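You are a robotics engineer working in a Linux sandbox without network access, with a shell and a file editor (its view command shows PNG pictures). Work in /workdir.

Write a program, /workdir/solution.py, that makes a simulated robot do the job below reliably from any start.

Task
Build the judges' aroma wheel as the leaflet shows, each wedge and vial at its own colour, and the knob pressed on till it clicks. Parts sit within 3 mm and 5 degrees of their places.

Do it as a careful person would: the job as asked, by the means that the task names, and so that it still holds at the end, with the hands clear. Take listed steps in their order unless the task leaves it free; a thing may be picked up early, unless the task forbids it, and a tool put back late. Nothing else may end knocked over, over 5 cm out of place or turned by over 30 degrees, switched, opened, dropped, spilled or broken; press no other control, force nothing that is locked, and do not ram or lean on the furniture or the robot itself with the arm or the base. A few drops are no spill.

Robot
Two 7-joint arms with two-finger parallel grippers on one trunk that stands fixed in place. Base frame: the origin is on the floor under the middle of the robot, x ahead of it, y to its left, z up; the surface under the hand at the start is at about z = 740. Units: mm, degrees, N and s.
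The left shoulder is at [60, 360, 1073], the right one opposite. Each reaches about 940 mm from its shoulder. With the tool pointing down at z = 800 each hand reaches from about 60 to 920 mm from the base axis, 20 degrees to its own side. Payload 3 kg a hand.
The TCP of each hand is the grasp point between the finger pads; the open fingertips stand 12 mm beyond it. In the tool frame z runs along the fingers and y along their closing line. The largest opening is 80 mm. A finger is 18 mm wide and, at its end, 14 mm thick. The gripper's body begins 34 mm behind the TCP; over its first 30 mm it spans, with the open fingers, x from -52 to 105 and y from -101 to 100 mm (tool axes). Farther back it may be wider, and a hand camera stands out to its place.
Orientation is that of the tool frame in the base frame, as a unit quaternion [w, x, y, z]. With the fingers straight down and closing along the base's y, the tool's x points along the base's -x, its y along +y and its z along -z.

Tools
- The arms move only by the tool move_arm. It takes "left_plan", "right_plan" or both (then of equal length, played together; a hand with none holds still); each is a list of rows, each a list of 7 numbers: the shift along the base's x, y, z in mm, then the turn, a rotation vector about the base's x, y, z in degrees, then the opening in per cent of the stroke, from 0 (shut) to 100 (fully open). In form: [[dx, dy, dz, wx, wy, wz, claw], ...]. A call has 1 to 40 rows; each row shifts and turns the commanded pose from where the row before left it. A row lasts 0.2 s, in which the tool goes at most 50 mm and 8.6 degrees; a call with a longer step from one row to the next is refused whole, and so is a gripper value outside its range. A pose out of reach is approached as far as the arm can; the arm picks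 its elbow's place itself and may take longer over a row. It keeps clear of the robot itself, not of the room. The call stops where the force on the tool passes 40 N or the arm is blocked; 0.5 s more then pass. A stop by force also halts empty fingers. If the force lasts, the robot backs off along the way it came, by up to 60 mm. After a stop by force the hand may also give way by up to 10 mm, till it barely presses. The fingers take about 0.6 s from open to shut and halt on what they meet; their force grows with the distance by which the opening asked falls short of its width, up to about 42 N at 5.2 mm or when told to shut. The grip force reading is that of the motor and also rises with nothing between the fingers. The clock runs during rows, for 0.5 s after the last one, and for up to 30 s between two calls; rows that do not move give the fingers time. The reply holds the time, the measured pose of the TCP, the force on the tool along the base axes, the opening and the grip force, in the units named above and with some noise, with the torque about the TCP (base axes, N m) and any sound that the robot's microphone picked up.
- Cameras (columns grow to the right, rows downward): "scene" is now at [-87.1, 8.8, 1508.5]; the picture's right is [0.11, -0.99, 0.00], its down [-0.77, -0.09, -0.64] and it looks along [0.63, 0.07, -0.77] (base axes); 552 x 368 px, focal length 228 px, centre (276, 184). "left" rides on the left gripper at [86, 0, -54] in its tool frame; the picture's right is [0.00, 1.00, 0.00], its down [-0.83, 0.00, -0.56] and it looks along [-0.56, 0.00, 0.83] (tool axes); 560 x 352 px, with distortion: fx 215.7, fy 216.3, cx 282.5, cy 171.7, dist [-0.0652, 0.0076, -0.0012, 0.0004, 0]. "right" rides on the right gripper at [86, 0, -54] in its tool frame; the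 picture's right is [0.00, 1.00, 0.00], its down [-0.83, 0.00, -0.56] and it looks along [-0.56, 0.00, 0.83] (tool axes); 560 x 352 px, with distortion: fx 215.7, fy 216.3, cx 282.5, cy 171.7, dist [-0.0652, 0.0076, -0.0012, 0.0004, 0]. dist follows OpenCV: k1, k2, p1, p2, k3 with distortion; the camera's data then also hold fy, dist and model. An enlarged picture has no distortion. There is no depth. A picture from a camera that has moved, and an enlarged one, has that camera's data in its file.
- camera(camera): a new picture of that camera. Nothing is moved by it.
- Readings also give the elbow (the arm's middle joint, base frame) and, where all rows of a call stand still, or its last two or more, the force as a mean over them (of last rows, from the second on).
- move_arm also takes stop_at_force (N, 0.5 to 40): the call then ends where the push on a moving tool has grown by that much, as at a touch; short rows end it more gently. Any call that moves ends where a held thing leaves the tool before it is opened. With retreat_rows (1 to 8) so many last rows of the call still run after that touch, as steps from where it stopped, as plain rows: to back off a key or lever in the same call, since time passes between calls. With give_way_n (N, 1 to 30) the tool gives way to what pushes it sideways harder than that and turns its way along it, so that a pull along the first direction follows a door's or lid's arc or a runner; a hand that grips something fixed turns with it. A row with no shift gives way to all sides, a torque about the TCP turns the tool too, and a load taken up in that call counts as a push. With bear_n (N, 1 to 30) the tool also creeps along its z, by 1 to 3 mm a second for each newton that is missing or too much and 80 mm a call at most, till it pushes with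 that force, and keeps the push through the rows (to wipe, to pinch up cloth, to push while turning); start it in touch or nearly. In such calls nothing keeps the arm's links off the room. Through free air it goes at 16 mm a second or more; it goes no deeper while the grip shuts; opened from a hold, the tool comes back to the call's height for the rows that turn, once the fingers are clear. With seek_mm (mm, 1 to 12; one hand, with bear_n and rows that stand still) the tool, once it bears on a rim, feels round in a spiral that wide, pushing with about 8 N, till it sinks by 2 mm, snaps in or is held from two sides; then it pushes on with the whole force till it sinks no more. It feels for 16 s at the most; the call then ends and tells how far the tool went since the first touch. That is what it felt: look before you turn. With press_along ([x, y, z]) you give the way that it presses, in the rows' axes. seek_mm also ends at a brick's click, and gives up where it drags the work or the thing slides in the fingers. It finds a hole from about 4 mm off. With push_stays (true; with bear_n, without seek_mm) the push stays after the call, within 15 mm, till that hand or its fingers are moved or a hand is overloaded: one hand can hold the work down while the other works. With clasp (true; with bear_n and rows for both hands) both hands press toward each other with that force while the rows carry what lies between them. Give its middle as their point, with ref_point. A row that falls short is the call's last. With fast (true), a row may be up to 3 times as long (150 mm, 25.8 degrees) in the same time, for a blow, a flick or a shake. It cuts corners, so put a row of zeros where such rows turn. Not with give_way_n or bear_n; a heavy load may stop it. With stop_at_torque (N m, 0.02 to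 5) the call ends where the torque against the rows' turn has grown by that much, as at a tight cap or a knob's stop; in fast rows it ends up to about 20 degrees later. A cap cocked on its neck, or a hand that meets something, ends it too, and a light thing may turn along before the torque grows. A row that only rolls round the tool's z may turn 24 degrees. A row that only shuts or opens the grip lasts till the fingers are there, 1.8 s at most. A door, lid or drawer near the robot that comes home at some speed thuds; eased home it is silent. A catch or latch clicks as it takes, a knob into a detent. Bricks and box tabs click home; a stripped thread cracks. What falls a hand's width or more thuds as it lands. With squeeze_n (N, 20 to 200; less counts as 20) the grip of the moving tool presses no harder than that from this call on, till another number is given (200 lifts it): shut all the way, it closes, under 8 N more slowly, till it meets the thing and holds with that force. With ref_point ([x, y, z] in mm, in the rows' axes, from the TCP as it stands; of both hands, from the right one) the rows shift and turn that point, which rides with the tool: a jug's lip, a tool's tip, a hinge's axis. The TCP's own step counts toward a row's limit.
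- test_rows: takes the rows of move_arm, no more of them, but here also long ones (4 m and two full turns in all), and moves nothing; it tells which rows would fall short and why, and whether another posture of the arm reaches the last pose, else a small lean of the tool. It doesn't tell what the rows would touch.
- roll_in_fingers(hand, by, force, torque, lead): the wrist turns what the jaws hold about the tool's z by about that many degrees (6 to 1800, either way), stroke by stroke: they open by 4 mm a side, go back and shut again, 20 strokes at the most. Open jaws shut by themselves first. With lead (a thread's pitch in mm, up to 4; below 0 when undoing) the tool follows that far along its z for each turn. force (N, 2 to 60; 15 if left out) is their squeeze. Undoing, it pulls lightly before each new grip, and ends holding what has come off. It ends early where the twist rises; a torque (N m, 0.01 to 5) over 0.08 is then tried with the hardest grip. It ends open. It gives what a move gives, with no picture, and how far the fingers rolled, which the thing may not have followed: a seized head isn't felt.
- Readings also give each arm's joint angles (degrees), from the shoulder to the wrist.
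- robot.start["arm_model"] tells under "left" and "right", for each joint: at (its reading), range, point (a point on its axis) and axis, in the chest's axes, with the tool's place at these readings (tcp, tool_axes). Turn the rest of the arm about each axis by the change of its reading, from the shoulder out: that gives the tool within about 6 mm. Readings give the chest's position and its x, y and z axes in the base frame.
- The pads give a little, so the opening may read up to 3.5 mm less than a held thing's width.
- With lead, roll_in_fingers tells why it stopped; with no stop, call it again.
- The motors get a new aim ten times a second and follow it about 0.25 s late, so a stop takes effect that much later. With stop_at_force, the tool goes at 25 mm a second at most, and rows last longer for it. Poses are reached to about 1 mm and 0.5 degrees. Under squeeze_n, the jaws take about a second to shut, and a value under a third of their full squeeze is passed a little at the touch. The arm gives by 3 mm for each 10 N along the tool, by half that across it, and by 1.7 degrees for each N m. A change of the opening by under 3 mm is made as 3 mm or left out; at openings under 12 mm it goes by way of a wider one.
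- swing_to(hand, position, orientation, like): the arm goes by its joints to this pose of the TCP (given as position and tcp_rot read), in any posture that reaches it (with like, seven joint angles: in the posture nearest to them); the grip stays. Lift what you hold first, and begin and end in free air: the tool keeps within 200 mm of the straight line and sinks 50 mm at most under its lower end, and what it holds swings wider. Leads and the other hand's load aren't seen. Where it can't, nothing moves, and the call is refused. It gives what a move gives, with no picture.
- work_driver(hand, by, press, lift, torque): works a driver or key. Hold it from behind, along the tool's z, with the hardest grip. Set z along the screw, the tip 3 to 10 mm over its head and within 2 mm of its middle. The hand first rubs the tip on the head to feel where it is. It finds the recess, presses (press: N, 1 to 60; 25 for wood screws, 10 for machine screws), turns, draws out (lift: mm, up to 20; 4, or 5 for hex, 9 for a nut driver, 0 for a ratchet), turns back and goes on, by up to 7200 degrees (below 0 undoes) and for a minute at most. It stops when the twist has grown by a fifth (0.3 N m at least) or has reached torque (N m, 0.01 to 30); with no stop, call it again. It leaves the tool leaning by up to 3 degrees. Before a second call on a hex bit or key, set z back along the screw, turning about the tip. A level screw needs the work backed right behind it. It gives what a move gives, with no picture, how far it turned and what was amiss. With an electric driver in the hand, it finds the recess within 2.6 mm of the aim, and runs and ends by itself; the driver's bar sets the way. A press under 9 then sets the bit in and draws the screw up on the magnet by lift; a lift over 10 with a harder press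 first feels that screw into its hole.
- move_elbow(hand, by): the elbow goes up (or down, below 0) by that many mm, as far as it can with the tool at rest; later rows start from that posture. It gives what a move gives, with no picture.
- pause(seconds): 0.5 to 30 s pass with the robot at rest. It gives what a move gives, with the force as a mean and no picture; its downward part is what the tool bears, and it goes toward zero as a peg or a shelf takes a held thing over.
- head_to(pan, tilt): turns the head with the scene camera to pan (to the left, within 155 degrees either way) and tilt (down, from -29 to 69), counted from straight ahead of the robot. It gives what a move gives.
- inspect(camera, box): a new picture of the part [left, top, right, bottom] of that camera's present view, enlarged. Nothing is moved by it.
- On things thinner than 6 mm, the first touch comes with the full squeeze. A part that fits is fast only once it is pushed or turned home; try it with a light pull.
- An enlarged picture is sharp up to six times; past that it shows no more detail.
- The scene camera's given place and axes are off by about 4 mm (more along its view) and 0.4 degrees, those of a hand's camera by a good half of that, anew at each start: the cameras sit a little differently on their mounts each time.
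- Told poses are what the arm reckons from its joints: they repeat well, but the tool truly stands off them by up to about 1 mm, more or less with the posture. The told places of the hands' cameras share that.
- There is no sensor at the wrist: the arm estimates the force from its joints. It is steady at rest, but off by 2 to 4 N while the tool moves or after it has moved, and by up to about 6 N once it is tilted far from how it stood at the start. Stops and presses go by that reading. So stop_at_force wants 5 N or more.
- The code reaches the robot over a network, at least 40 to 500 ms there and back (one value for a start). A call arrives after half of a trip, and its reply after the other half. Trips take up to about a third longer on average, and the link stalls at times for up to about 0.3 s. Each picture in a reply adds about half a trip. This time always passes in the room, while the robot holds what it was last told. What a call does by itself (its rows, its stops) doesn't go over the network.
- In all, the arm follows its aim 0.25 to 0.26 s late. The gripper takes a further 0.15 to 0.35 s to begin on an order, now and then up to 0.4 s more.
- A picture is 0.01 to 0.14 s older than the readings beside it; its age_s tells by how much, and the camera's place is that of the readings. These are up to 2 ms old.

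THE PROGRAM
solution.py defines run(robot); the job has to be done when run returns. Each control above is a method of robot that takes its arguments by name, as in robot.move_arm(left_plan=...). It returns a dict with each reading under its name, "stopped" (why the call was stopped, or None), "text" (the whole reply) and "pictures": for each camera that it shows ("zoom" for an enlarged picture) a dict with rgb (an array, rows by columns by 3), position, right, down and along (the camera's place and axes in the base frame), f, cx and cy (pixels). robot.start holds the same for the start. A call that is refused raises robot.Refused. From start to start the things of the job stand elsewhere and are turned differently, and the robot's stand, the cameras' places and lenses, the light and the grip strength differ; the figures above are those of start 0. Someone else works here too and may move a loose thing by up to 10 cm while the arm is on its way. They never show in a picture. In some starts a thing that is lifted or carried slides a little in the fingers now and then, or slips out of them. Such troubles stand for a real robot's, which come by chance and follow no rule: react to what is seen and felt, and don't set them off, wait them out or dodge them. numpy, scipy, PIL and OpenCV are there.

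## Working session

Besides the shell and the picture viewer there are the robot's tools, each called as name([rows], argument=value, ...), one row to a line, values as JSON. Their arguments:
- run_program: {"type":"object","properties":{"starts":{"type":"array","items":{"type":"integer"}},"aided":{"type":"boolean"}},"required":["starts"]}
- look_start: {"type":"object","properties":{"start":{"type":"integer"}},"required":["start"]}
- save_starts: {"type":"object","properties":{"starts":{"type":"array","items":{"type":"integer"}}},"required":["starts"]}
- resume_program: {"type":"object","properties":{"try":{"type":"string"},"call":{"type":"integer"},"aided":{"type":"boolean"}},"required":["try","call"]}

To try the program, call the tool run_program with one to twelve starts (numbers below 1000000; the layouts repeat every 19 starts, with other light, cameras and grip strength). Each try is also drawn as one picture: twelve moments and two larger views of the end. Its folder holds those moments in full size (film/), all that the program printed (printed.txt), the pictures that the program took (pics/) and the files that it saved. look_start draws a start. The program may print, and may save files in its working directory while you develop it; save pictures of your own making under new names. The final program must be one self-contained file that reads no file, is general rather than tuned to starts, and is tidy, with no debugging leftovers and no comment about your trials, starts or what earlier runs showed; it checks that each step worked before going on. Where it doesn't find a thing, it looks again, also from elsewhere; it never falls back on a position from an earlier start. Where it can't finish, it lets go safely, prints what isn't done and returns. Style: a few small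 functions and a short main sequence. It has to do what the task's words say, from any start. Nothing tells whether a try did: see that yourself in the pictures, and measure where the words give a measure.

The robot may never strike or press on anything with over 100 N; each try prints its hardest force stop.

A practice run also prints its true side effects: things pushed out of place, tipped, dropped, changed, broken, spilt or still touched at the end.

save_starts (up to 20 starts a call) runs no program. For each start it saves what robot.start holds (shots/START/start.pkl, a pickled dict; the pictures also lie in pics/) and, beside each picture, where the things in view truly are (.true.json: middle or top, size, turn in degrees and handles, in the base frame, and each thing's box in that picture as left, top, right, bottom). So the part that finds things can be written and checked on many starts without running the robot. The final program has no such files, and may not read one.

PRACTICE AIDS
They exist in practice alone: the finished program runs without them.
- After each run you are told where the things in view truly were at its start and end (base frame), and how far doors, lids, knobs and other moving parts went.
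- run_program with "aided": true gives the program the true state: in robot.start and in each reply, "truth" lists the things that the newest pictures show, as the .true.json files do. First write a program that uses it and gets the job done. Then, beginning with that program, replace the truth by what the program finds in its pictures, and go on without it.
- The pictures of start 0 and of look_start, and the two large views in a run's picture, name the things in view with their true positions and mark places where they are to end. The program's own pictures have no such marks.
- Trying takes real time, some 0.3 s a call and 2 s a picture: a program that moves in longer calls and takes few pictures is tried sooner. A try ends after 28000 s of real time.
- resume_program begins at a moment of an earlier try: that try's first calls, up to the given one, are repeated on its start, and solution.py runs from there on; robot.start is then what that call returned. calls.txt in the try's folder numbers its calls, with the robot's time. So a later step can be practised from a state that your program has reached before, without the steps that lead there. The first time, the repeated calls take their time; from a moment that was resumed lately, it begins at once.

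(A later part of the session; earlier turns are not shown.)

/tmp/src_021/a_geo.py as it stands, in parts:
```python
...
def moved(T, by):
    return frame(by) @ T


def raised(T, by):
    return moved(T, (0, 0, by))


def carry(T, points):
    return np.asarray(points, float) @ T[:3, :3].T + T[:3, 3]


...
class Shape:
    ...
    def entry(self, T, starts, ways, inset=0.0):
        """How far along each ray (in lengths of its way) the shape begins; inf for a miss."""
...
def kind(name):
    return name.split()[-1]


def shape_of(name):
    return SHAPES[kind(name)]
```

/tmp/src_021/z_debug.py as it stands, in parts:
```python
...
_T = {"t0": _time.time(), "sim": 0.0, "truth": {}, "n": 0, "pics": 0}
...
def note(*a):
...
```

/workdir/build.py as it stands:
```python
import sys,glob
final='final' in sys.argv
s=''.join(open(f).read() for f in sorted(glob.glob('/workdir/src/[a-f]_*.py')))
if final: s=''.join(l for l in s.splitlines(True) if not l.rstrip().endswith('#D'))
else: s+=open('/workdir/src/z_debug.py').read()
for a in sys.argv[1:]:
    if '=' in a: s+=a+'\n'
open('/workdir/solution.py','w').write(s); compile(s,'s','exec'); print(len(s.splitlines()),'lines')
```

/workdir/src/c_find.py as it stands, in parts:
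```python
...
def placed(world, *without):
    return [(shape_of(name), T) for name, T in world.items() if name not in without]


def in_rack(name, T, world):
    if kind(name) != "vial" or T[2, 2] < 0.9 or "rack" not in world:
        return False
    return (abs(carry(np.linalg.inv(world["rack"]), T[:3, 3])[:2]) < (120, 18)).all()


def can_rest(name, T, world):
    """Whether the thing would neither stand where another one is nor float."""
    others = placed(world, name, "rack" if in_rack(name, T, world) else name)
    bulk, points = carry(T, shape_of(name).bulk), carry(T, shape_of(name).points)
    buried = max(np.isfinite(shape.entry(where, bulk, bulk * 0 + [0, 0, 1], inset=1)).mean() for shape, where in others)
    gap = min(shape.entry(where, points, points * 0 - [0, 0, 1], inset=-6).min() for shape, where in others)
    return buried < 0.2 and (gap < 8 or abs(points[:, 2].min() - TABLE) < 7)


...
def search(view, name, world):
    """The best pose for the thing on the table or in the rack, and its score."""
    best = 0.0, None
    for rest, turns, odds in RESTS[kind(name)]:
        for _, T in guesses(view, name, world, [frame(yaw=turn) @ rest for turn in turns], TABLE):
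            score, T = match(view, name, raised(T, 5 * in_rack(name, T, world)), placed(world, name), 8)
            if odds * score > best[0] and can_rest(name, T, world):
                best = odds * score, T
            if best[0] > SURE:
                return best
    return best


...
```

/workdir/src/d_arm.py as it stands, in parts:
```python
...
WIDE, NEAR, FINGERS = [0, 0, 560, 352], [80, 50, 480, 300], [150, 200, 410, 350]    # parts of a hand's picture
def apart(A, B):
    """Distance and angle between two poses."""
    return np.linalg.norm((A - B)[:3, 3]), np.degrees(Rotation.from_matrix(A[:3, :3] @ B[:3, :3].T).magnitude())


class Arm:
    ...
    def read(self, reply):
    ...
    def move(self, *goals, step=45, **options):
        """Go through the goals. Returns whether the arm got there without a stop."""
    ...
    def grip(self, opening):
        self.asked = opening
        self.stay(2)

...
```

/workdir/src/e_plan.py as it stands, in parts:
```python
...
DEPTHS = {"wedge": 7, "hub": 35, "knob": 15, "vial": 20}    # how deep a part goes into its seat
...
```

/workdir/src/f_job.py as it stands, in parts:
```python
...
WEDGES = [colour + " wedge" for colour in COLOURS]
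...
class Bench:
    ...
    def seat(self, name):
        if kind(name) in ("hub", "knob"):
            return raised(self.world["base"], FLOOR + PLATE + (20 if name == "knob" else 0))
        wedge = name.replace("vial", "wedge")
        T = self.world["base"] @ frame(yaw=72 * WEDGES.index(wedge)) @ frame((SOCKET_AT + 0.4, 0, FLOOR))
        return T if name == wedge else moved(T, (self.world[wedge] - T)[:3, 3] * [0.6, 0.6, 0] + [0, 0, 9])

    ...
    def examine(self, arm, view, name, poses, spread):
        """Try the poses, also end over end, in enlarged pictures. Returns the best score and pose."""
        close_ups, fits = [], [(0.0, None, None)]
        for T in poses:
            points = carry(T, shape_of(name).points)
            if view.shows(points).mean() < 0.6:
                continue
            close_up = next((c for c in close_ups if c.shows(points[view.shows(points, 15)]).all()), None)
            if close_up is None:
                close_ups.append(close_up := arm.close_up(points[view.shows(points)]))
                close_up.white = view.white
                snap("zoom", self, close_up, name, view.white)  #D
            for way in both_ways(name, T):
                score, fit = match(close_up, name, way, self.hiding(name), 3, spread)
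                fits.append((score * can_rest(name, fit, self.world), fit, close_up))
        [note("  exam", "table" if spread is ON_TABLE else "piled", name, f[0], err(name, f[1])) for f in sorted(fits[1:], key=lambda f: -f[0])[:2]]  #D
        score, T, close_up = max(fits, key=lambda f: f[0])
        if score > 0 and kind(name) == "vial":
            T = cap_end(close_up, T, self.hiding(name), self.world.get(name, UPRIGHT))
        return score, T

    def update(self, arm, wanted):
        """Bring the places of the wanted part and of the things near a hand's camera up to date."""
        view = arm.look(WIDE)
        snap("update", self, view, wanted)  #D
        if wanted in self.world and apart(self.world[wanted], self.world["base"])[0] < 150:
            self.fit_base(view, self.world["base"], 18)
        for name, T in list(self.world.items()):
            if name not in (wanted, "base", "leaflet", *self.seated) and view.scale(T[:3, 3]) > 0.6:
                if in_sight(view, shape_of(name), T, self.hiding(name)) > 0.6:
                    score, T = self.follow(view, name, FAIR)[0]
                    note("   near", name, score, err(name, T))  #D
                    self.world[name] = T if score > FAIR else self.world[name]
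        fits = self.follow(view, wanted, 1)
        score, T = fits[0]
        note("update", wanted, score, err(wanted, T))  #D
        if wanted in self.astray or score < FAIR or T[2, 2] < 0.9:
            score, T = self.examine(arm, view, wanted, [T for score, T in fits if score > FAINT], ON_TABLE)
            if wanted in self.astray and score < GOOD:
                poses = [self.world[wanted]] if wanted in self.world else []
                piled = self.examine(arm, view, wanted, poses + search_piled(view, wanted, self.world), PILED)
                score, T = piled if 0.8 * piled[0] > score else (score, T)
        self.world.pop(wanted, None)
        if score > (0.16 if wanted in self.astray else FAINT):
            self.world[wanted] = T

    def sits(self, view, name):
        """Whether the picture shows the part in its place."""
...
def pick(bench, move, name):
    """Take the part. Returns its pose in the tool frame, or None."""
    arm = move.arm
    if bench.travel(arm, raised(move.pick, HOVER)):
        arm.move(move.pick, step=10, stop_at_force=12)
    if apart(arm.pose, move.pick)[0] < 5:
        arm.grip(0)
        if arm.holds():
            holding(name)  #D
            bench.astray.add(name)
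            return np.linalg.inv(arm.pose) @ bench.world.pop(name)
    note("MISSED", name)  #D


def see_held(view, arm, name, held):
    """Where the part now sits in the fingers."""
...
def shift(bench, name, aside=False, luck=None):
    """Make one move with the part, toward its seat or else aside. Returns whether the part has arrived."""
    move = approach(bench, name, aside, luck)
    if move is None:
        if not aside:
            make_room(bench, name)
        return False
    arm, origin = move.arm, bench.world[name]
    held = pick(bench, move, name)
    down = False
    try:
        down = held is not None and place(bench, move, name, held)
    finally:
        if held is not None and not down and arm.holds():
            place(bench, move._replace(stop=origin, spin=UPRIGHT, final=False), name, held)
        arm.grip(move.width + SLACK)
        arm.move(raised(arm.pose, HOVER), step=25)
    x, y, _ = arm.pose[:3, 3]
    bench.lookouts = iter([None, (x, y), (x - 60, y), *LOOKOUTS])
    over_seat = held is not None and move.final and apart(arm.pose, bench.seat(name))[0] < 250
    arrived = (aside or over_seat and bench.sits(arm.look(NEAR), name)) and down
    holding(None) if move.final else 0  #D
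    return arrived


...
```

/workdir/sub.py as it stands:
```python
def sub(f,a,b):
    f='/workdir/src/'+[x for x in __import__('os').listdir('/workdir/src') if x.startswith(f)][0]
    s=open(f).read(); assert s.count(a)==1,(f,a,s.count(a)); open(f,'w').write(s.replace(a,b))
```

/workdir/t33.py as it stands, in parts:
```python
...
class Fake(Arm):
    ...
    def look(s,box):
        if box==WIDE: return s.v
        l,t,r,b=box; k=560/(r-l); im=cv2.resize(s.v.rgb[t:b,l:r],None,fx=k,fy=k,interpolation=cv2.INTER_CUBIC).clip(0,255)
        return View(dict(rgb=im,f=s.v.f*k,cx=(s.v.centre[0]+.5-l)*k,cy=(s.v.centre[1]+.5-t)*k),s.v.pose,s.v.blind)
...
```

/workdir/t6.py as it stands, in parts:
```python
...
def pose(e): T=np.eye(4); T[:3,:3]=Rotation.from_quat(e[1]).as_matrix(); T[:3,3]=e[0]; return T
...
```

```bash
cd /workdir && python - <<'E'
from sub import sub
sub('c','''def in_rack(name, T, world):
    if kind(name) != "vial" or T[2, 2] < 0.9 or "rack" not in world:
        return False
    return (abs(carry(np.linalg.inv(world["rack"]), T[:3, 3])[:2]) < (120, 18)).all()
''','''def holder(name, T, world):
    """The rack or the wedge that a vial stands in; None for any other thing or pose."""
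    if kind(name) == "vial" and abs(T[2, 2]) > 0.9:
        for other, where in world.items():
            x, y, _ = abs(carry(np.linalg.inv(where), T[:3, 3]))
            if other == "rack" and x < 120 and y < 18 or kind(other) == "wedge" and np.hypot(x, y) < 5:
                return other
''')
sub('c','''    others = placed(world, name, "rack" if in_rack(name, T, world) else name)
    bulk, points = carry(T, shape_of(name).bulk), carry(T, shape_of(name).points)
    buried = max(np.isfinite(shape.entry(where, bulk, bulk * 0 + [0, 0, 1], inset=1)).mean() for shape, where in others)
    gap = min(shape.entry(where, points, points * 0 - [0, 0, 1], inset=-6).min() for shape, where in others)
''','''    bulk, points = carry(T, shape_of(name).bulk), carry(T, shape_of(name).points)
    buried = max(np.isfinite(shape.entry(where, bulk, bulk * 0 + [0, 0, 1], inset=1)).mean()
                 for shape, where in placed(world, name, holder(name, T, world)))
    gap = min(shape.entry(where, points, points * 0 - [0, 0, 1], inset=-6).min() for shape, where in placed(world, name))
''')
sub('c','''raised(T, 5 * in_rack(name, T, world))''','''raised(T, 5 * (holder(name, T, world) == "rack"))''')
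sub('f','''                fits.append((score * can_rest(name, fit, self.world), fit, close_up))
''','''                if holder(name, fit, self.world) in WEDGES:    # a vial shows poorly against its wedge
                    score *= 1.6
                fits.append((score * can_rest(name, fit, self.world), fit, close_up))
''')
sub('f','''                poses = [self.world[wanted]] if wanted in self.world else []
''','''                poses = [raised(self.world[wanted], up) for up in (0, DEPTHS[kind(wanted)]) if wanted in self.world]
''')
sub('f','''    note("MISSED", name)  #D
''','''    note("MISSED", name)  #D
    if name in bench.astray:
        del bench.world[name]
''')
sub('f','''    over_seat = held is not None and move.final and apart(arm.pose, bench.seat(name))[0] < 250
    arrived = (aside or over_seat and bench.sits(arm.look(NEAR), name)) and down
''','''    if held is not None and np.hypot(*(arm.pose - bench.seat(name))[:2, 3]) < 40:
        bench.world.setdefault(name, bench.seat(name))    # a part that slipped here may have fallen into its seat
    arrived = down and (aside or move.final and bench.sits(arm.look(NEAR), name))
''')
s=open('src/z_debug.py').read()
s+='''
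LOWSAB=0; _lower=lower
def lower(arm,name,goal,into_seat):
    if into_seat and name not in _T['sab'] and _T['rng'].random()<(LOWSAB if kind(name) in SABK else 0):
        _T['sab'].add(name); h=_T['rng'].uniform(3,45); arm.move(moved(goal,[*_T['rng'].normal(0,1,2),DEPTHS[kind(name)]+h]),step=15)
        note('SABOTAGE low',name,h); arm.grip(arm.opening+8); arm.grip(0); _T['mark']=_T['n']; return False
    return _lower(arm,name,goal,into_seat)
'''
open('src/z_debug.py','w').write(s)
E
python t33.py "020_start56:261:red vial" "020_start56:229:yellow vial"  2>&1 | grep -v near | cut -c1-150; python build.py LIMIT=150 LOWSAB=.4
```

```text
[261 0s 0r] base [85.38 85.38 75.04 77.91 71.47 72.57] 0.85 at [711.1 -49.1 741.4] up1.00 h-180 ERR [1.1 0.9 1.4] tilt0 yaw0.3
[261 0s 2r] update red vial 0.21 at [ 690.7 -110.6  764.2] up1.00 h-108 ERR [0.8 0.1 1.2] tilt0
[261 0s 2r]   exam table red vial 0.28 at [ 690.7 -110.9  764.1] up1.00 h-107 ERR [ 0.8 -0.2  1.1] tilt0
[261 0s 2r]   exam table red vial 0.28 at [ 690.7 -110.9  764.1] up1.00 h-107 ERR [ 0.8 -0.2  1.1] tilt0
[261 0s 2r]    ends 0.26 0.19
[261 0s 9r]   exam piled red vial 0.30 at [ 690.6 -111.1  763.6] up1.00 h-108 ERR [ 0.8 -0.1  0.6] tilt0
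[261 0s 9r]   exam piled red vial 0.18 at [ 691.3 -111.3  825.9] up-1.00 h74 ERR [1.5 1.1 0.9] tilt0
[261 0s 9r]    ends 0.28 0.20
020_start56:261:red vial => at [ 690.7 -110.9  764.1] up1.00 h-107 ERR [ 0.8 -0.2  1.1] tilt0 9.2s
[261 0s 9r] plan red vial right cost 1.66 tip 0  to [ 691.05 -110.53  764.19] 1.00
[261 0s 10r] plan red vial right cost 0.66 tip 0  to [ 441.14 -169.12  740.  ] 1.00
True True
[229 0s 10r] base [85.63 85.63 85.2  85.95 66.55 70.28] 0.86 at [711.2 -49.6 741.3] up1.00 h180 ERR [1.2 0.4 1.3] tilt0 yaw-0.0
[229 0s 11r] update yellow vial 0.24 at [ 710.1 -142.5  773.8] up1.00 h-2 ERR [-4.3 -2.1 10.8] tilt0
[229 0s 11r]   exam table yellow vial 0.18 at [ 710.3 -142.5  773.8] up1.00 h-1 ERR [-4.1 -2.1 10.8] tilt0
[229 0s 11r]   exam table yellow vial 0.18 at [ 710.2 -142.4  773.8] up1.00 h-3 ERR [-4.2 -2.  10.8] tilt0
[229 0s 11r]    ends 0.21 0.16
[229 0s 18r]   exam piled yellow vial 0.14 at [ 705.  -145.6  774.4] up1.00 h0 ERR [-7.3 -4.4 11.3] tilt0
[229 0s 18r]   exam piled yellow vial 0.13 at [ 705.9 -144.3  773.4] up1.00 h-1 ERR [-6.8 -3.2 10.4] tilt0
[229 0s 18r]    ends 0.17 0.18
020_start56:229:yellow vial => at [ 710.3 -142.5  773.8] up1.00 h-1 ERR [-4.1 -2.1 10.8] tilt0 8.5s
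[229 0s 18r] plan yellow vial right cost 0.38 tip 0  to [762.02 -87.49 764.2 ] 1.00
[229 0s 19r] plan yellow vial right cost -0.32 tip 0  to [441.15 190.36 740.  ] 1.00
True True
1151 lines
```

```bash
cd /workdir && head -c 600 solution.py && wc -l solution.py src/*.py && ls runs | tail -20
```

```text
import collections
import contextlib
import functools
import itertools

import cv2
import numpy as np
from scipy.ndimage import gaussian_filter1d, map_coordinates, maximum_filter
from scipy.spatial import ConvexHull
from scipy.spatial.transform import Rotation

TABLE = 740.0
COLOURS = ("purple", "red", "yellow", "green", "brown")    # anticlockwise round the base
FLOOR, PLATE, SOCKET_AT = 14.0, 10.0, 63.0                 # pocket floor, wedge plate, socket radius


# ---------------------------------------------------------------- geometry

def frame(at=(0, 0, 0), yaw=0.0, pitch=0.0, roll=0.0)  1151 solution.py
   162 src/a_geo.py
   156 src/b_vision.py
   116 src/c_find.py
   130 src/d_arm.py
   118 src/e_plan.py
   373 src/f_job.py
    94 src/z_debug.py
  2300 total
022_start62
022_start65
022_start66
022_start69
023_start58
023_start61
023_start63
023_start66
023_start68
023_start70
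024_start71
024_start72
024_start73
024_start74
024_start75
024_start76
024_start77
024_start78
024_start79
024_start80
```

```bash
cd /workdir && cat src/f_job.py
```

```text
# ---------------------------------------------------------------- the table as the robot knows it

WEDGES = [colour + " wedge" for colour in COLOURS]
VIALS = [colour + " vial" for colour in ("brown", "green", "yellow", "red", "purple")]
STEPS = [*WEDGES, "hub", "knob", *VIALS]    # in the leaflet's order
LOOKOUTS = [None, *itertools.product((460, 660), (-150, -420, 150, 420), (960,)), None]    # None: the head


class Stuck(Exception):
    """The job can't go on."""


class Bench:
    def __init__(self, robot):
        self.robot, self.arms = robot, [Arm(robot, "right"), Arm(robot, "left")]
        self.world, self.seated, self.astray = {}, [], set()
        self.luck, self.lookouts = np.random.default_rng(0), iter(LOOKOUTS)

    def seat(self, name):
        if kind(name) in ("hub", "knob"):
            return raised(self.world["base"], FLOOR + PLATE + (20 if name == "knob" else 0))
        wedge = name.replace("vial", "wedge")
        T = self.world["base"] @ frame(yaw=72 * WEDGES.index(wedge)) @ frame((SOCKET_AT + 0.4, 0, FLOOR))
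        return T if name == wedge else moved(T, (self.world[wedge] - T)[:3, 3] * [0.6, 0.6, 0] + [0, 0, 9])

    def park(self, *arms):
        for arm in arms:
            if apart(arm.pose, arm.home)[0] > 20:
                arm.move(*route(arm, self.world, arm.pose, arm.home), arm.home)
                arm.raise_elbow()

    def travel(self, arm, goal, load=None):
        self.park(*(other for other in self.arms if other is not arm))
        if not arm.move(*route(arm, self.world, arm.pose, goal, load), goal):
            return False
        arm.raise_elbow()
        return True

    def fit_base(self, view, near, reach, enough=0.55):
        """Find the base near a pose; what is seated on it goes along. Returns whether it was found."""
        riders = {name: np.linalg.inv(self.world["base"]) @ self.world[name] for name in self.seated}
        shape, fits = base_shape([riders[name] for name in WEDGES if name in riders]), []
        for turn, far in ((0, 0), (0, reach), (-4, reach), (4, reach), (-9, reach), (9, reach)):
            T = near @ frame(yaw=turn)
            for step in (far, far / 3):
                others = placed(self.world, "base", *riders)
                others += [(shape_of(name), raised(T @ where, -1.5)) for name, where in riders.items()]
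                T = slide(view, "base", T, step, others, shape=shape)[1]
            fits.append(refine(view, shape, T, ON_TABLE, others))
        T, found = max(fits, key=lambda f: f[1] + 0.13 * (apart(f[0], near)[1] < 1.3))    # a turn needs clear evidence
        note("base", np.array([f[1] for f in fits]) * 100, found, err("base", T))  #D
        if found > enough:
            self.world.update({name: T @ where for name, where in riders.items()}, base=T)
        return found > enough

    def scene_tile(self, whole, point):
        size = np.array(whole.rgb.shape[1::-1])
        half = size * whole.f / 1400
        middle = whole.project(point)[0].clip(half, size - half)
        box = np.r_[middle - half, middle + half].round().astype(int).tolist()
        return View(self.robot.inspect(camera="scene", box=box)["pictures"]["zoom"])

    def survey(self):
        """With both arms aside, find everything in the head camera's pictures."""
        self.park(*self.arms)
        before = dict(self.world)
        for pan, tilt in ((0, 50), (-15, 45), (15, 55)):
            self.robot.head_to(pan=pan, tilt=tilt)
            whole = View(self.robot.camera(camera="scene")["pictures"]["scene"])
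            base = find_base(whole)
            views = [self.scene_tile(whole, base[:3, 3] + by) for by in ([120, 0, 60], [-100, -340, 0], [-100, 300, 0])]
            if self.fit_base(views[0], base, 9, enough=0.4):
                break
        else:
            raise Stuck("the base is not to be seen")
        if before and apart(before["base"], self.world["base"])[0] < 25:    # the hands' cameras knew it better
            for view in views:
                view.eye += (before["base"] - self.world["base"])[:3, 3]
            self.world = before
        self.world = {name: self.world[name] for name in ("base", *self.seated)}
        self.world["leaflet"] = find_leaflet(views[0], self.world["base"])
        [snap("find", self, view) for view in views[1:]]  #D
        for name in sorted((*WEDGES, "rack", *VIALS, "hub", "knob"), key=self.astray.__contains__):
            if name not in self.world:
                score, T = max((search(view, name, self.world) for view in views[1:]), key=lambda f: f[0])
                note("find", name, score, err(name, T))  #D
                if score > FAIR:
                    self.world[name] = T

    def overlook(self, name, x, y, z=900):
        """Look for the thing from above this spot with a hand's camera. Returns whether the hand got there."""
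        arm = self.arms[int(y > 0)]
        there = self.travel(arm, frame((x - 40, y, z)) @ DOWN)
        self.update(arm, name)
        return there

    def hunt(self, name):
        """Look for a lost thing with the head camera and from above."""
        note("HUNT", name)  #D
        self.astray.add(name)
        for spot in self.lookouts:
            self.survey() if spot is None else self.overlook(name, *spot)
            if name in self.world:
                return
        raise Stuck(f"the {name} is not to be found")

    def hiding(self, name):
        """What may hide parts of a thing: the others, and the base up to its rim."""
        return [*placed(self.world, name), (SHAPES["base"], raised(self.world["base"], 7.5))]

    def follow(self, view, name, enough):
        """Fits of the thing where it was and, unless those score enough, anywhere in the picture; best first."""
        fits = [match(view, name, self.world[name], self.hiding(name), reach) for reach in (3, 20) if name in self.world]
        if all(score < enough for score, _ in fits):
            fits.append(search(view, name, self.world))
        return sorted(fits, key=lambda f: -f[0])

    def examine(self, arm, view, name, poses, spread):
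        """Try the poses, also end over end, in enlarged pictures. Returns the best score and pose."""
        close_ups, fits = [], [(0.0, None, None)]
        for T in poses:
            points = carry(T, shape_of(name).points)
            if view.shows(points).mean() < 0.6:
                continue
            close_up = next((c for c in close_ups if c.shows(points[view.shows(points, 15)]).all()), None)
            if close_up is None:
                close_ups.append(close_up := arm.close_up(points[view.shows(points)]))
                close_up.white = view.white
                snap("zoom", self, close_up, name, view.white)  #D
            for way in both_ways(name, T):
                score, fit = match(close_up, name, way, self.hiding(name), 3, spread)
                if holder(name, fit, self.world) in WEDGES:    # a vial shows poorly against its wedge
                    score *= 1.6
                fits.append((score * can_rest(name, fit, self.world), fit, close_up))
        [note("  exam", "table" if spread is ON_TABLE else "piled", name, f[0], err(name, f[1])) for f in sorted(fits[1:], key=lambda f: -f[0])[:2]]  #D
        score, T, close_up = max(fits, key=lambda f: f[0])
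        if score > 0 and kind(name) == "vial":
            T = cap_end(close_up, T, self.hiding(name), self.world.get(name, UPRIGHT))
        return score, T

    def update(self, arm, wanted):
        """Bring the places of the wanted part and of the things near a hand's camera up to date."""
        view = arm.look(WIDE)
        snap("update", self, view, wanted)  #D
        if wanted in self.world and apart(self.world[wanted], self.world["base"])[0] < 150:
            self.fit_base(view, self.world["base"], 18)
        for name, T in list(self.world.items()):
            if name not in (wanted, "base", "leaflet", *self.seated) and view.scale(T[:3, 3]) > 0.6:
                if in_sight(view, shape_of(name), T, self.hiding(name)) > 0.6:
                    score, T = self.follow(view, name, FAIR)[0]
                    note("   near", name, score, err(name, T))  #D
                    self.world[name] = T if score > FAIR else self.world[name]
        fits = self.follow(view, wanted, 1)
        score, T = fits[0]
        note("update", wanted, score, err(wanted, T))  #D
        if wanted in self.astray or score < FAIR or T[2, 2] < 0.9:
            score, T = self.examine(arm, view, wanted, [T for score, T in fits if score > FAINT], ON_TABLE)
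            if wanted in self.astray and score < GOOD:
                poses = [raised(self.world[wanted], up) for up in (0, DEPTHS[kind(wanted)]) if wanted in self.world]
                piled = self.examine(arm, view, wanted, poses + search_piled(view, wanted, self.world), PILED)
                score, T = piled if 0.8 * piled[0] > score else (score, T)
        self.world.pop(wanted, None)
        if score > (0.16 if wanted in self.astray else FAINT):
            self.world[wanted] = T

    def sits(self, view, name):
        """Whether the picture shows the part in its place."""
        snap("check", self, view, name)  #D
        self.fit_base(view, self.world["base"], 18)
        score, T = match(view, name, self.seat(name), self.hiding(name), 0, (3, 3, 0.3, 1, 1, 3))
        off = np.linalg.inv(self.seat(name)) @ T
        note("check", name, score, twist_of(off), err(name, T))  #D
        if score < FAINT:
            return False
        self.world[name] = T
        return np.hypot(*off[:2, 3]) < 2.7 and (kind(name) != "wedge" or abs(heading(off[:, 0])) < 4)


# ---------------------------------------------------------------- handling the parts

FIRM, SLID = (0.7, 0.4, 0.7, 0.7, 0.7, 2), (3, 0.4, 3, 1, 6, 5)    # how far a held part may be off, in the tool frame
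PRESS = {"press_along": [0, 0, -1]}


def choose(bench, name, seat, luck):
    """A move for the part which the robot itself finds in reach."""
    for _ in range(8):
        move = plan(bench.arms, bench.world, name, seat, luck, graze=6 * (name in bench.astray))
        if move is None:
            return None
        place = move.stop @ move.spin @ np.linalg.inv(bench.world[name]) @ move.pick
        bench.park(*(arm for arm in bench.arms if arm is not move.arm))
        if move.arm.can(raised(move.pick, HOVER), move.pick, raised(move.pick, 110), raised(place, HOVER), place):
            return move
        note("REACH")  #D
        luck = bench.luck


def approach(bench, name, aside, luck):
    """Bring a hand over the part until a close look agrees with the plan. Returns the move, or None."""
    seen = False
    for _ in range(6):
        if name not in bench.world:
            bench.hunt(name)
            seen = False
        move = choose(bench, name, None if aside else bench.seat(name), luck)
        if move is None:
            if seen:
                return None
            seen = bench.overlook(name, *bench.world[name][:2, 3])
            continue
        arm = move.arm
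        distance, angle = apart(arm.pose, raised(move.pick, HOVER))
        arm.width, arm.asked, luck = move.width, move.width + SLACK, None
        if seen and distance < 30 and angle < 45:
            return move
        seen = bench.travel(arm, raised(move.pick, HOVER))
        bench.update(arm, name)


def pick(bench, move, name):
    """Take the part. Returns its pose in the tool frame, or None."""
    arm = move.arm
    if bench.travel(arm, raised(move.pick, HOVER)):
        arm.move(move.pick, step=10, stop_at_force=12)
    if apart(arm.pose, move.pick)[0] < 5:
        arm.grip(0)
        if arm.holds():
            holding(name)  #D
            bench.astray.add(name)
            return np.linalg.inv(arm.pose) @ bench.world.pop(name)
    note("MISSED", name)  #D
    if name in bench.astray:
        del bench.world[name]


def see_held(view, arm, name, held):
    """Where the part now sits in the fingers."""
    T, found = refine(view, shape_of(name), arm.pose @ held, FIRM, reach=1, pivot=arm.pose)
    fits = [(found + 0.07, T)]
    for down, tip in itertools.product((0, -4, -8), (0, -7, 7)):
        start = raised(arm.pose @ frame(pitch=tip) @ held, down)
        fits.append(refine(view, shape_of(name), start, SLID, reach=2.5, pivot=arm.pose)[::-1])
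    score, T = max(fits, key=lambda f: f[0])
    note("held" if T is fits[0][1] else "SLID", np.array([f[0] for f in fits]) * 100, twist_of(np.linalg.inv(arm.pose) @ T @ np.linalg.inv(held)), err(name, T))  #D
    return np.linalg.inv(arm.pose) @ T


def aim(bench, view, name):
    """Measure the part's seat in a close picture. Returns whether it was seen."""
    if not any(bench.fit_base(view, bench.world["base"], reach) for reach in (18, 45)):
        return False
    if kind(name) == "vial":
        wedge = name.replace("vial", "wedge")
        bench.world[wedge], found = refine(view, SHAPES["wedge"], bench.world[wedge], (1.5, 1.5, 0.3, 0.1, 0.1, 1.5),
                                           bench.hiding(wedge), reach=2)
        note("socket", found, err(wedge, bench.world[wedge]))  #D
    return True


def lower(arm, name, goal, into_seat):
    """Lower the part till it touches; on a seat's rim, feel for the way in. Returns whether it is down."""
    depth, clicks = DEPTHS[kind(name)], arm.clicks
    if not arm.move(raised(goal, depth + 5), step=15, stop_at_force=10):
        note("RETRY", name)  #D
        return False
    arm.move(raised(goal, -3), step=3, stop_at_force=8)
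    note("gap", name, (arm.pose - goal)[:3, 3])  #D
    if into_seat and arm.holds() and 2.5 < (arm.pose - goal)[2, 3] < depth - 3:
        arm.stay(18, bear_n=14, **PRESS)
        note("PUSH gap", name, (arm.pose - goal)[:3, 3])  #D
    if into_seat and arm.holds() and (arm.pose - goal)[2, 3] > 2.5:
        arm.stay(2, bear_n=10, seek_mm=4, **PRESS)
        note("SEEK gap", name, (arm.pose - goal)[:3, 3])  #D
    if into_seat and name == "knob":
        for force in (20, 30):
            if arm.holds() and arm.clicks == clicks:
                arm.stay(8, bear_n=force, **PRESS)
        return arm.clicks > clicks
    return arm.holds() and (arm.pose - goal)[2, 3] < 3


def place(bench, move, name, held):
    """Carry the held part to the move's end and set it down. Returns whether it got there."""
    arm = move.arm

    def goal():
        T = (bench.seat(name) if move.final else move.stop) @ move.spin @ np.linalg.inv(held)
        return raised(T, max(TABLE + 19 - T[2, 3], 0))    # the fingertips stay off the table

    for _ in range(4):
        bench.travel(arm, raised(goal(), DEPTHS[kind(name)] + 45), carry(held, shape_of(name).points))
        if not arm.holds():
            note("LOST", name)  #D
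            snap("lost", bench, arm.look(WIDE), name)  #D
            return False
        view = arm.look(NEAR)
        snap("place", bench, view, name, arm.pose, held, move.final)  #D
        held = see_held(view, arm, name, held)
        view.blind.append((shape_of(name), arm.pose @ held))
        if move.final and not aim(bench, view, name):
            bench.survey()
        elif lower(arm, name, goal(), move.final):
            bench.world[name] = arm.pose @ held
            return True
    return False


def shift(bench, name, aside=False, luck=None):
    """Make one move with the part, toward its seat or else aside. Returns whether the part has arrived."""
    move = approach(bench, name, aside, luck)
    if move is None:
        if not aside:
            make_room(bench, name)
        return False
    arm, origin = move.arm, bench.world[name]
    held = pick(bench, move, name)
    down = False
    try:
        down = held is not None and place(bench, move, name, held)
    finally:
        if held is not None and not down and arm.holds():
            place(bench, move._replace(stop=origin, spin=UPRIGHT, final=False), name, held)
        arm.grip(move.width + SLACK)
        arm.move(raised(arm.pose, HOVER), step=25)
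    x, y, _ = arm.pose[:3, 3]
    bench.lookouts = iter([None, (x, y), (x - 60, y), *LOOKOUTS])
    if held is not None and np.hypot(*(arm.pose - bench.seat(name))[:2, 3]) < 40:
        bench.world.setdefault(name, bench.seat(name))    # a part that slipped here may have fallen into its seat
    arrived = down and (aside or move.final and bench.sits(arm.look(NEAR), name))
    holding(None) if move.final else 0  #D
    return arrived


def make_room(bench, name):
    """Move the cramped part to a free spot, or else a neighbour that is in the way; with none, look again."""
    note("ROOM", name)  #D
    if name in bench.world and plan(bench.arms, bench.world, name, None, graze=6) and shift(bench, name, aside=True):
        return
    for other in STEPS[::-1]:
        if name in bench.world and other in bench.world and other not in (name, *bench.seated):
            without = {k: T for k, T in bench.world.items() if k != other}
            near = apart(bench.world[name], bench.world[other])[0] < 200
            if near and plan(bench.arms, without, name, bench.seat(name)) and shift(bench, other, aside=True):
                return
    bench.survey()


def install(bench, name):
    if not any(shift(bench, name, luck=bench.luck if attempt > 2 else None) for attempt in range(9)):
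        raise Stuck(f"the {name} would not go into its place")
    bench.seated.append(name)
    progress(name)  #D


def run(robot):
    bench = Bench(robot)
    try:
        bench.park(*bench.arms)
        for arm in bench.arms:
            arm.calibrate()
        bench.survey()
        preseat(bench)  #D
        for name in STEPS:
            if name in bench.seated: continue  #D
            install(bench, name)
    except (Stuck, robot.Refused) as reason:
        print(f"Stopped: {reason}. Not done: {', '.join(name for name in STEPS if name not in bench.seated)}.")
    else:
        print("The aroma wheel is built.")
    bench.park(*bench.arms)
```

```bash
cd /workdir && cat src/a_geo.py src/b_vision.py
```

```text
import collections
import contextlib
import functools
import itertools

import cv2
import numpy as np
from scipy.ndimage import gaussian_filter1d, map_coordinates, maximum_filter
from scipy.spatial import ConvexHull
from scipy.spatial.transform import Rotation

TABLE = 740.0
COLOURS = ("purple", "red", "yellow", "green", "brown")    # anticlockwise round the base
FLOOR, PLATE, SOCKET_AT = 14.0, 10.0, 63.0                 # pocket floor, wedge plate, socket radius


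# ---------------------------------------------------------------- geometry

def frame(at=(0, 0, 0), yaw=0.0, pitch=0.0, roll=0.0):
    T = np.eye(4)
    T[:3, :3] = Rotation.from_euler("ZYX", [yaw, pitch, roll], degrees=True).as_matrix()
    T[:3, 3] = at
    return T


def moved(T, by):
    return frame(by) @ T


def raised(T, by):
    return moved(T, (0, 0, by))


def carry(T, points):
    return np.asarray(points, float) @ T[:3, :3].T + T[:3, 3]


def heading(v):
    return np.degrees(np.arctan2(v[1], v[0]))


def wrap(angle):
    return (angle + 180) % 360 - 180


def arc(radius, z, at=(0, 0), span=(0, 360), n=37):
    a = np.radians(np.linspace(*span, n))
    return np.c_[at[0] + radius * np.cos(a), at[1] + radius * np.sin(a), np.full(n, z)]


def lathe(*profile):
    return np.vstack([arc(radius, z)[:-1] for z, radius in profile])


def block(xs, ys, zs):
    return np.array(list(itertools.product(xs, ys, zs)), float)


def samples(a, b, step):
    n = int(np.ceil(np.linalg.norm(b - a) / step))
    return a + np.outer((np.arange(n) + 0.5) / n, b - a)


class Shape:
    """A union of convex solids with painted lines.

    The first `tinted` solids carry its colour, the first `drawn` show their edges, and its `skin` is clear.
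    """

    def __init__(self, solids, lines=(), tinted=None, drawn=None, step=3.0, skin=0.3):
        hulls = [ConvexHull(s) for s in solids]
        self.solids, self.tinted, self.skin = solids, solids[:tinted], skin
        self.planes = [np.unique(h.equations.round(5), axis=0) for h in hulls]
        sides = [(a, b, np.zeros(3), np.zeros(3)) for line in lines for a, b in zip(line, line[1:])]
        for h in hulls[:drawn]:
            for i, k in itertools.product(range(len(h.simplices)), range(3)):
                n, m = h.equations[i, :3], h.equations[h.neighbors[i, k], :3]
                if i < h.neighbors[i, k] and n @ m < 0.9999:
                    sides.append((*h.points[np.delete(h.simplices[i], k)], n, m))
        self.edges = np.array([(p, (b - a) / np.linalg.norm(b - a), n, m)
                               for a, b, n, m in sides for p in samples(a, b, step)])
        self.points = np.vstack([*solids, self.edges[:, 0]])
        inside = [np.vstack([s.mean(0) + k * (s[::1 + len(s) // 30] - s.mean(0)) for k in (0.5, 0.8)]) for s in solids]
        self.bulk, self.core = np.vstack(inside), np.vstack(inside[:tinted])
        self.middle = np.mean([np.vstack(self.tinted).min(0), np.vstack(self.tinted).max(0)], 0)
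        self.radius, self.length = np.linalg.norm(self.points - self.middle, axis=1).max(), self.points[:, 2].max()

    def entry(self, T, starts, ways, inset=0.0):
        """How far along each ray (in lengths of its way) the shape begins; inf for a miss."""
        starts, ways = carry(np.linalg.inv(T), starts), ways @ T[:3, :3]
        first = np.full(len(ways), np.inf)
        for planes in self.planes:
            rate = ways @ planes[:, :3].T + 1e-9
            t = -(starts @ planes[:, :3].T + planes[:, 3] + inset) / rate
            near, far = np.where(rate < 0, t, 0).max(1), np.where(rate > 0, t, np.inf).min(1)
            first = np.where(near < far, np.minimum(first, near), first)
        return first

    def outline(self, T, eye, others=()):
        """Points and directions of the edges that can be seen from the eye."""
        p, way, n, m = self.edges.transpose(1, 0, 2)
        sight = carry(np.linalg.inv(T), eye) - p
        front, back = (n * sight).sum(1) >= 0, (m * sight).sum(1) >= 0
        keep = (front != back) | (front & ((n * m).sum(1) < 0.6))
        p, way = carry(T, p[keep]), way[keep] @ T[:3, :3].T
        for shape, where in [(self, T), *others]:
            keep = shape.entry(where, eye, p - eye, shape.skin) > 1
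            p, way = p[keep], way[keep]
        return p, way


def wedge_shape():
    rim = np.vstack([arc(99.2, 0, (-SOCKET_AT, 0), (-34.7, 34.7), 13), [[-50.4, 6.4, 0], [-50.4, -6.4, 0]]])
    return Shape([np.vstack([rim, rim + [0, 0, PLATE]]), lathe((PLATE, 17), (29, 17))], [arc(13.5, 29)])


def base_shape(wedges=()):
    """The base, with the sockets of the wedges that sit on it at these poses."""
    lines = [arc(4.5, 59, n=13), *(carry(T, arc(radius, 29, n=25)) for T in wedges for radius in (13.5, 17))]
    for a in range(0, 360, 72):
        lines.append(arc(16, FLOOR, arc(64, 0, span=(a, a), n=1)[0], n=25))
        inner, outer = (arc(r, 20.5, span=(a - 30, a + 30), n=21) for r in (103.7, 112.5))
        lines += [np.vstack([outer[:1], inner, outer[-1:]]), outer]
    return Shape([lathe((0, 113), (FLOOR, 113)), lathe((FLOOR, 6), (58, 6))], lines, drawn=0, step=5)


@functools.cache
def hand_shape(opening, whole=True):
    """The gripper in the tool frame; the whole of it includes the camera and the wrist."""
    g = opening / 2
    boxes = [((-9, 9), (s * g, s * (g + wide)), zs) for s in (1, -1) for wide, zs in ((14, (-8, 12)), (24, (-34, -8)))]
    boxes += [((-20, 20), (-101, 101), (-34, -50)), ((-28, 28), (-101, 101), (-55, -110)),
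              ((-53, -28), (-18, 18), (-44, -84)), ((80, 110), (-22, 22), (-58, -85))]
    solids = [block(*(np.linspace(a, b, 2 + int(abs(b - a) / 19)) for a, b in box)) for box in boxes]
    return Shape(solids + [lathe((-110, 50), (-150, 90), (-260, 90))] if whole else solids[:5], step=100)


PAD = np.array([(6.5, 13, 11.4), (6.5, 0, 11.4), (2.2, 0, 12.2), (-2.3, 0, 12.2), (-7, 0, 11.3), (-9, 0, 5.9),
                (-8.7, 0, -5.3), (-8.7, 9, -5.3)])
OPEN_PADS = Shape([block((-20, 20), (-101, 101), (-34, -50))],
                  [(PAD + [0, 40, 0]) * [1, s, 1] for s in (1, -1)], drawn=0, step=0.7)
SHEET = np.array([[0, -209, 1], [0, 209, 1], [152, 209, 263], [152, -209, 263], [0, -209, 1]], float)
SHAPES = {
    "base": base_shape(),
    "wedge": wedge_shape(),
    "hub": Shape([lathe((0, 27), (4.6, 27)), lathe((4.6, 14), (20, 14))], [arc(7.2, 20, n=19)]),
    "knob": Shape([lathe((0, 13.3), (5, 13.5), (20, 8.5)), lathe((10, 10.5), (38, 7.8)),
                   lathe((32, 7.5), (43, 15), (55.5, 15), (59, 12.5), (60, 10))], [arc(6.5, 0, n=19)], step=2),
    "vial": Shape([lathe((45.8, 10.8), (62, 10.8)), lathe((0.9, 10.8), (45.8, 11)), lathe((2, 9.25), (37.5, 9.25))],
                  tinted=1, step=2, skin=2.2),
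    "rack": Shape([block((-130, 130), (-22, 22), (0, 22))],
                  [arc(12, 22, (x, 0), n=13) for x in range(-104, 105, 52)], step=6),
    "leaflet": Shape([np.vstack([SHEET, SHEET * [1.3, 1, 0]])], [SHEET], drawn=0, step=10),
}


def kind(name):
    return name.split()[-1]


def shape_of(name):
    return SHAPES[kind(name)]


# ---------------------------------------------------------------- vision

HUES = {"purple": (-81, 18), "red": (-3, 9), "yellow": (50, 9), "green": (133, 22), "brown": (19, 5),
        "hub": (48, 14), "knob": (36, 7), "rack": (28, 5)}


class View:
    """An undistorted picture with its camera."""

    def __init__(self, picture, pose=None, blind=()):
        self.pose = frame(picture["position"]) if pose is None else pose
        if pose is None:
            self.pose[:3, :3] = Rotation.from_matrix(np.c_[picture["right"], picture["down"], picture["along"]]).as_matrix()
        self.axes, self.eye = self.pose[:3, :3].T, self.pose[:3, 3]
        self.f, self.centre = picture["f"], np.array([picture["cx"], picture["cy"]]) - 0.5
        self.rgb = np.array(picture["rgb"], np.float32)
        self.blind = list(blind)    # shapes that hide part of the picture

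    def project(self, points):
        p = (np.atleast_2d(points) - self.eye) @ self.axes.T
        return self.centre + self.f * p[..., :2] / np.maximum(p[..., 2:], 1)

    def lift(self, pixel, z):
        """The point at height z that the pixel shows."""
        way = np.r_[(np.asarray(pixel) - self.centre) / self.f, 1] @ self.axes
        return self.eye + way * (z - self.eye[2]) / min(way[2], -1e-3)

    def scale(self, point):
        return self.f / max((point - self.eye) @ self.axes[2], 1)

    def shows(self, points, margin=2):
        uv = self.project(points)
        return ((uv > margin) & (uv < np.array(self.rgb.shape[1::-1]) - 1 - margin)).all(1)

    def read(self, image, points, *layer):
        u, v = self.project(points).round().astype(int).transpose(-1, *range(points.ndim - 1))
        return image[(*layer, v.clip(0, len(self.rgb) - 1), u.clip(0, self.rgb.shape[1] - 1))]

    def white(self):
        """The colour of the table."""
        light = self.rgb.sum(2)
        grey = (np.ptp(self.rgb, axis=2) < 0.12 * light) | (light == light.max())
        return np.median(self.rgb[grey & (light >= np.percentile(light[grey], 70))], axis=0).astype(np.float32)

    @functools.lru_cache(8)
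    def tint(self, name):
        """How well each pixel has the thing's colour."""
        hsv = cv2.cvtColor(cv2.GaussianBlur(self.rgb, (0, 0), 0.8) / self.white, cv2.COLOR_RGB2HSV)
        hue, width = HUES[name.split()[0]]
        return np.clip(2 - abs(wrap(hsv[..., 0] - hue)) / width, 0, 1) * np.clip(hsv[..., 1] * 10 - 0.8, 0, 1)

    @functools.lru_cache(6)
    def edge_maps(self, blur):
        """Edge strength, from 0 to 1, for eight directions of the normal."""
        smooth = cv2.GaussianBlur(self.rgb, (0, 0), blur)
        gy, gx = np.gradient(smooth * blur, axis=(0, 1))
        angles = np.arange(8, dtype=np.float32) * np.pi / 8
        slopes = np.stack([np.linalg.norm(gx * np.cos(a) + gy * np.sin(a), axis=2) for a in angles])
        maps = np.maximum(slopes - np.roll(slopes, 4, axis=0), 0) / (slopes.max(0) + 6)
        maps[:, [0, -1]] = maps[:, :, [0, -1]] = 0.2
        return maps


def in_sight(view, shape, T, others):
    """The share of the shape's outline that the picture shows."""
    seen = shape.outline(T, view.eye, [*others, *view.blind])[0]
    return view.shows(seen).sum() / len(shape.outline(T, view.eye)[0])


def nearest_edges(view, points, ways, window):
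    """For each model point: its pixel, the normal there, the shift to the picture's edge, its strength."""
    uv = view.project(points)
    normal = (view.project(points + 0.1 * ways) - uv)[:, ::-1] * [1, -1]
    normal /= np.linalg.norm(normal, axis=1, keepdims=True) + 1e-9
    steps = np.arange(-np.ceil(2 * window) - 3, np.ceil(2 * window) + 3.1, 0.5)
    at = (uv[:, None] + steps[:, None] * normal[:, None]).transpose(2, 0, 1)[::-1]
    colours = np.stack([map_coordinates(view.rgb[..., k], at, order=1, mode="nearest") for k in range(3)], -1)
    slope = np.linalg.norm(gaussian_filter1d(colours, 1.6, axis=1, order=1), axis=2) * 2
    peaks = np.where(slope >= maximum_filter(slope, (1, 3)), slope, 0)
    k = (np.sqrt(peaks) * np.exp(-0.5 * (steps / window) ** 2))[:, 1:-1].argmax(1) + 1
    a, b, c = (slope[np.arange(len(k)), k + i] for i in (-1, 0, 1))
    return uv, normal, steps[k] + 0.25 * (a - c) / np.minimum(a - 2 * b + c, -1e-6), b


def twisted(T, twist, pivot):
    """T shifted (mm) and turned (degrees) by the twist, which is given in the pivot's frame."""
    step = frame(twist[:3])
    step[:3, :3] = Rotation.from_rotvec(twist[3:], degrees=True).as_matrix()
    return pivot @ step @ np.linalg.inv(pivot) @ T


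def refine(view, shape, T, spread, others=(), reach=4.0, pivot=None):
    """Fit the shape's edges to the picture. Returns the pose and the share of edges that were found."""
    pivot = frame(carry(T, shape.middle)) if pivot is None else pivot
    scale, twist = view.scale(carry(T, shape.middle)), np.zeros(6)
    fine = max(0.8, 0.35 * scale)
    for window in np.geomspace(max(reach * scale, fine), fine, 6):
        now = twisted(T, twist, pivot)
        points, ways = shape.outline(now, view.eye, [*others, *view.blind])
        inside = view.shows(points)
        if inside.sum() < 12:
            return T, 0.0
        points, ways = points[inside], ways[inside]
        uv, normal, shift, strength = nearest_edges(view, points, ways, window)
        J = np.stack([((view.project(carry(twisted(np.eye(4), d, pivot), points)) - uv) * normal).sum(1)
                      for d in 0.01 * np.eye(6)], 1) / 0.01
        step = np.zeros(6)
        for soft in (1.5, 1, 0.6, 0.5):
            weight = np.minimum(strength / 8, 1) / (1 + ((shift - J @ step) / (soft * window)) ** 2) ** 2
            weight *= 60 / len(shift) / fine ** 2
            prior = 1 / np.square(spread)
            step = np.linalg.solve(J.T @ (J * weight[:, None]) + np.diag(prior), J.T @ (weight * shift) - prior * twist)
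        twist += step
    found = (abs(shift - J @ step) < 1.3 * fine) * np.clip(strength / 3 - 0.6, 0, 1)
    return twisted(T, twist, pivot), found.mean()


def slide(view, name, T, reach, others=(), count=150, shape=None):
    """Try level shifts of the pose within reach. Returns the best score and pose."""
    shape, middle = shape or shape_of(name), carry(T, shape_of(name).middle)
    points, ways = shape.outline(T, view.eye, [*others, *view.blind])
    if len(points) < 12:
        return 0.0, T
    points, ways = points[::1 + len(points) // count], ways[::1 + len(points) // count]
    grid = np.linspace(-reach, reach, 2 * min(int(reach / 1.5), 10) + 1)
    shifts, score = block(grid, grid, (0,))[:, None], 1
    if name.split()[0] in HUES:
        out = points[::2] + 5 * (points[::2] - middle) / np.linalg.norm(points[::2] - middle, axis=1)[:, None]
        for other, where in [(shape, T), *(o for o in others if o[0] is SHAPES["rack"] and kind(name) == "vial")]:
            out = out[np.isinf(other.entry(where, view.eye, out - view.eye))]
        core = carry(T, shape.core[::1 + 2 * len(shape.core) // count])
        inner, outer = (view.read(view.tint(name), p + shifts).sum(1) / max(len(p), 1) for p in (core, out))
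        best = np.argsort(0.5 * outer - inner)[:120]
        shifts, score = shifts[best], np.maximum(inner - 0.5 * outer, 0)[best]
    bins = np.round(heading((view.project(points + 0.1 * ways) - view.project(points)).T) / 22.5 + 4).astype(int) % 8
    blur = 0.7 * np.ptp(grid[:2]) * view.scale(middle)
    score = score * view.read(view.edge_maps(1 if blur < 1.5 else 2 if blur < 3 else 4), points + shifts, bins).mean(1)
    return score.max(), moved(T, shifts[score.argmax(), 0])


def blobs(view, name, z, others, piled):
    """Points at height z where the picture shows the thing's colour in a patch of its size, best first."""
    tint, weight = view.tint(name), np.ones(view.rgb.shape[:2], np.float32)
    for shape, T in others:
        for solid in shape.solids:
            hull = cv2.convexHull(view.project(carry(T, solid)).clip(-4000, 4000).astype(np.int32))
            cv2.fillConvexPoly(weight, hull, 0 if shape is SHAPES["leaflet"] else 1 if piled else 0 if shape is SHAPES["base"] else 0.45)
    tint = tint * weight
    size = 0.3 * np.ptp(np.vstack(shape_of(name).tinted), axis=0)[:2].prod() ** 0.5
    size *= view.scale(view.lift(np.array(view.rgb.shape[1::-1]) / 2, z))
    heat = cv2.GaussianBlur(tint, (0, 0), size) - 0.5 * cv2.GaussianBlur(tint, (0, 0), 3 * size)
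    v, u = np.nonzero((heat > 0.1) & (heat == maximum_filter(heat, int(3 * size) + 1)))
    return [view.lift((u[k], v[k]), z) for k in np.argsort(-heat[v, u])]
```

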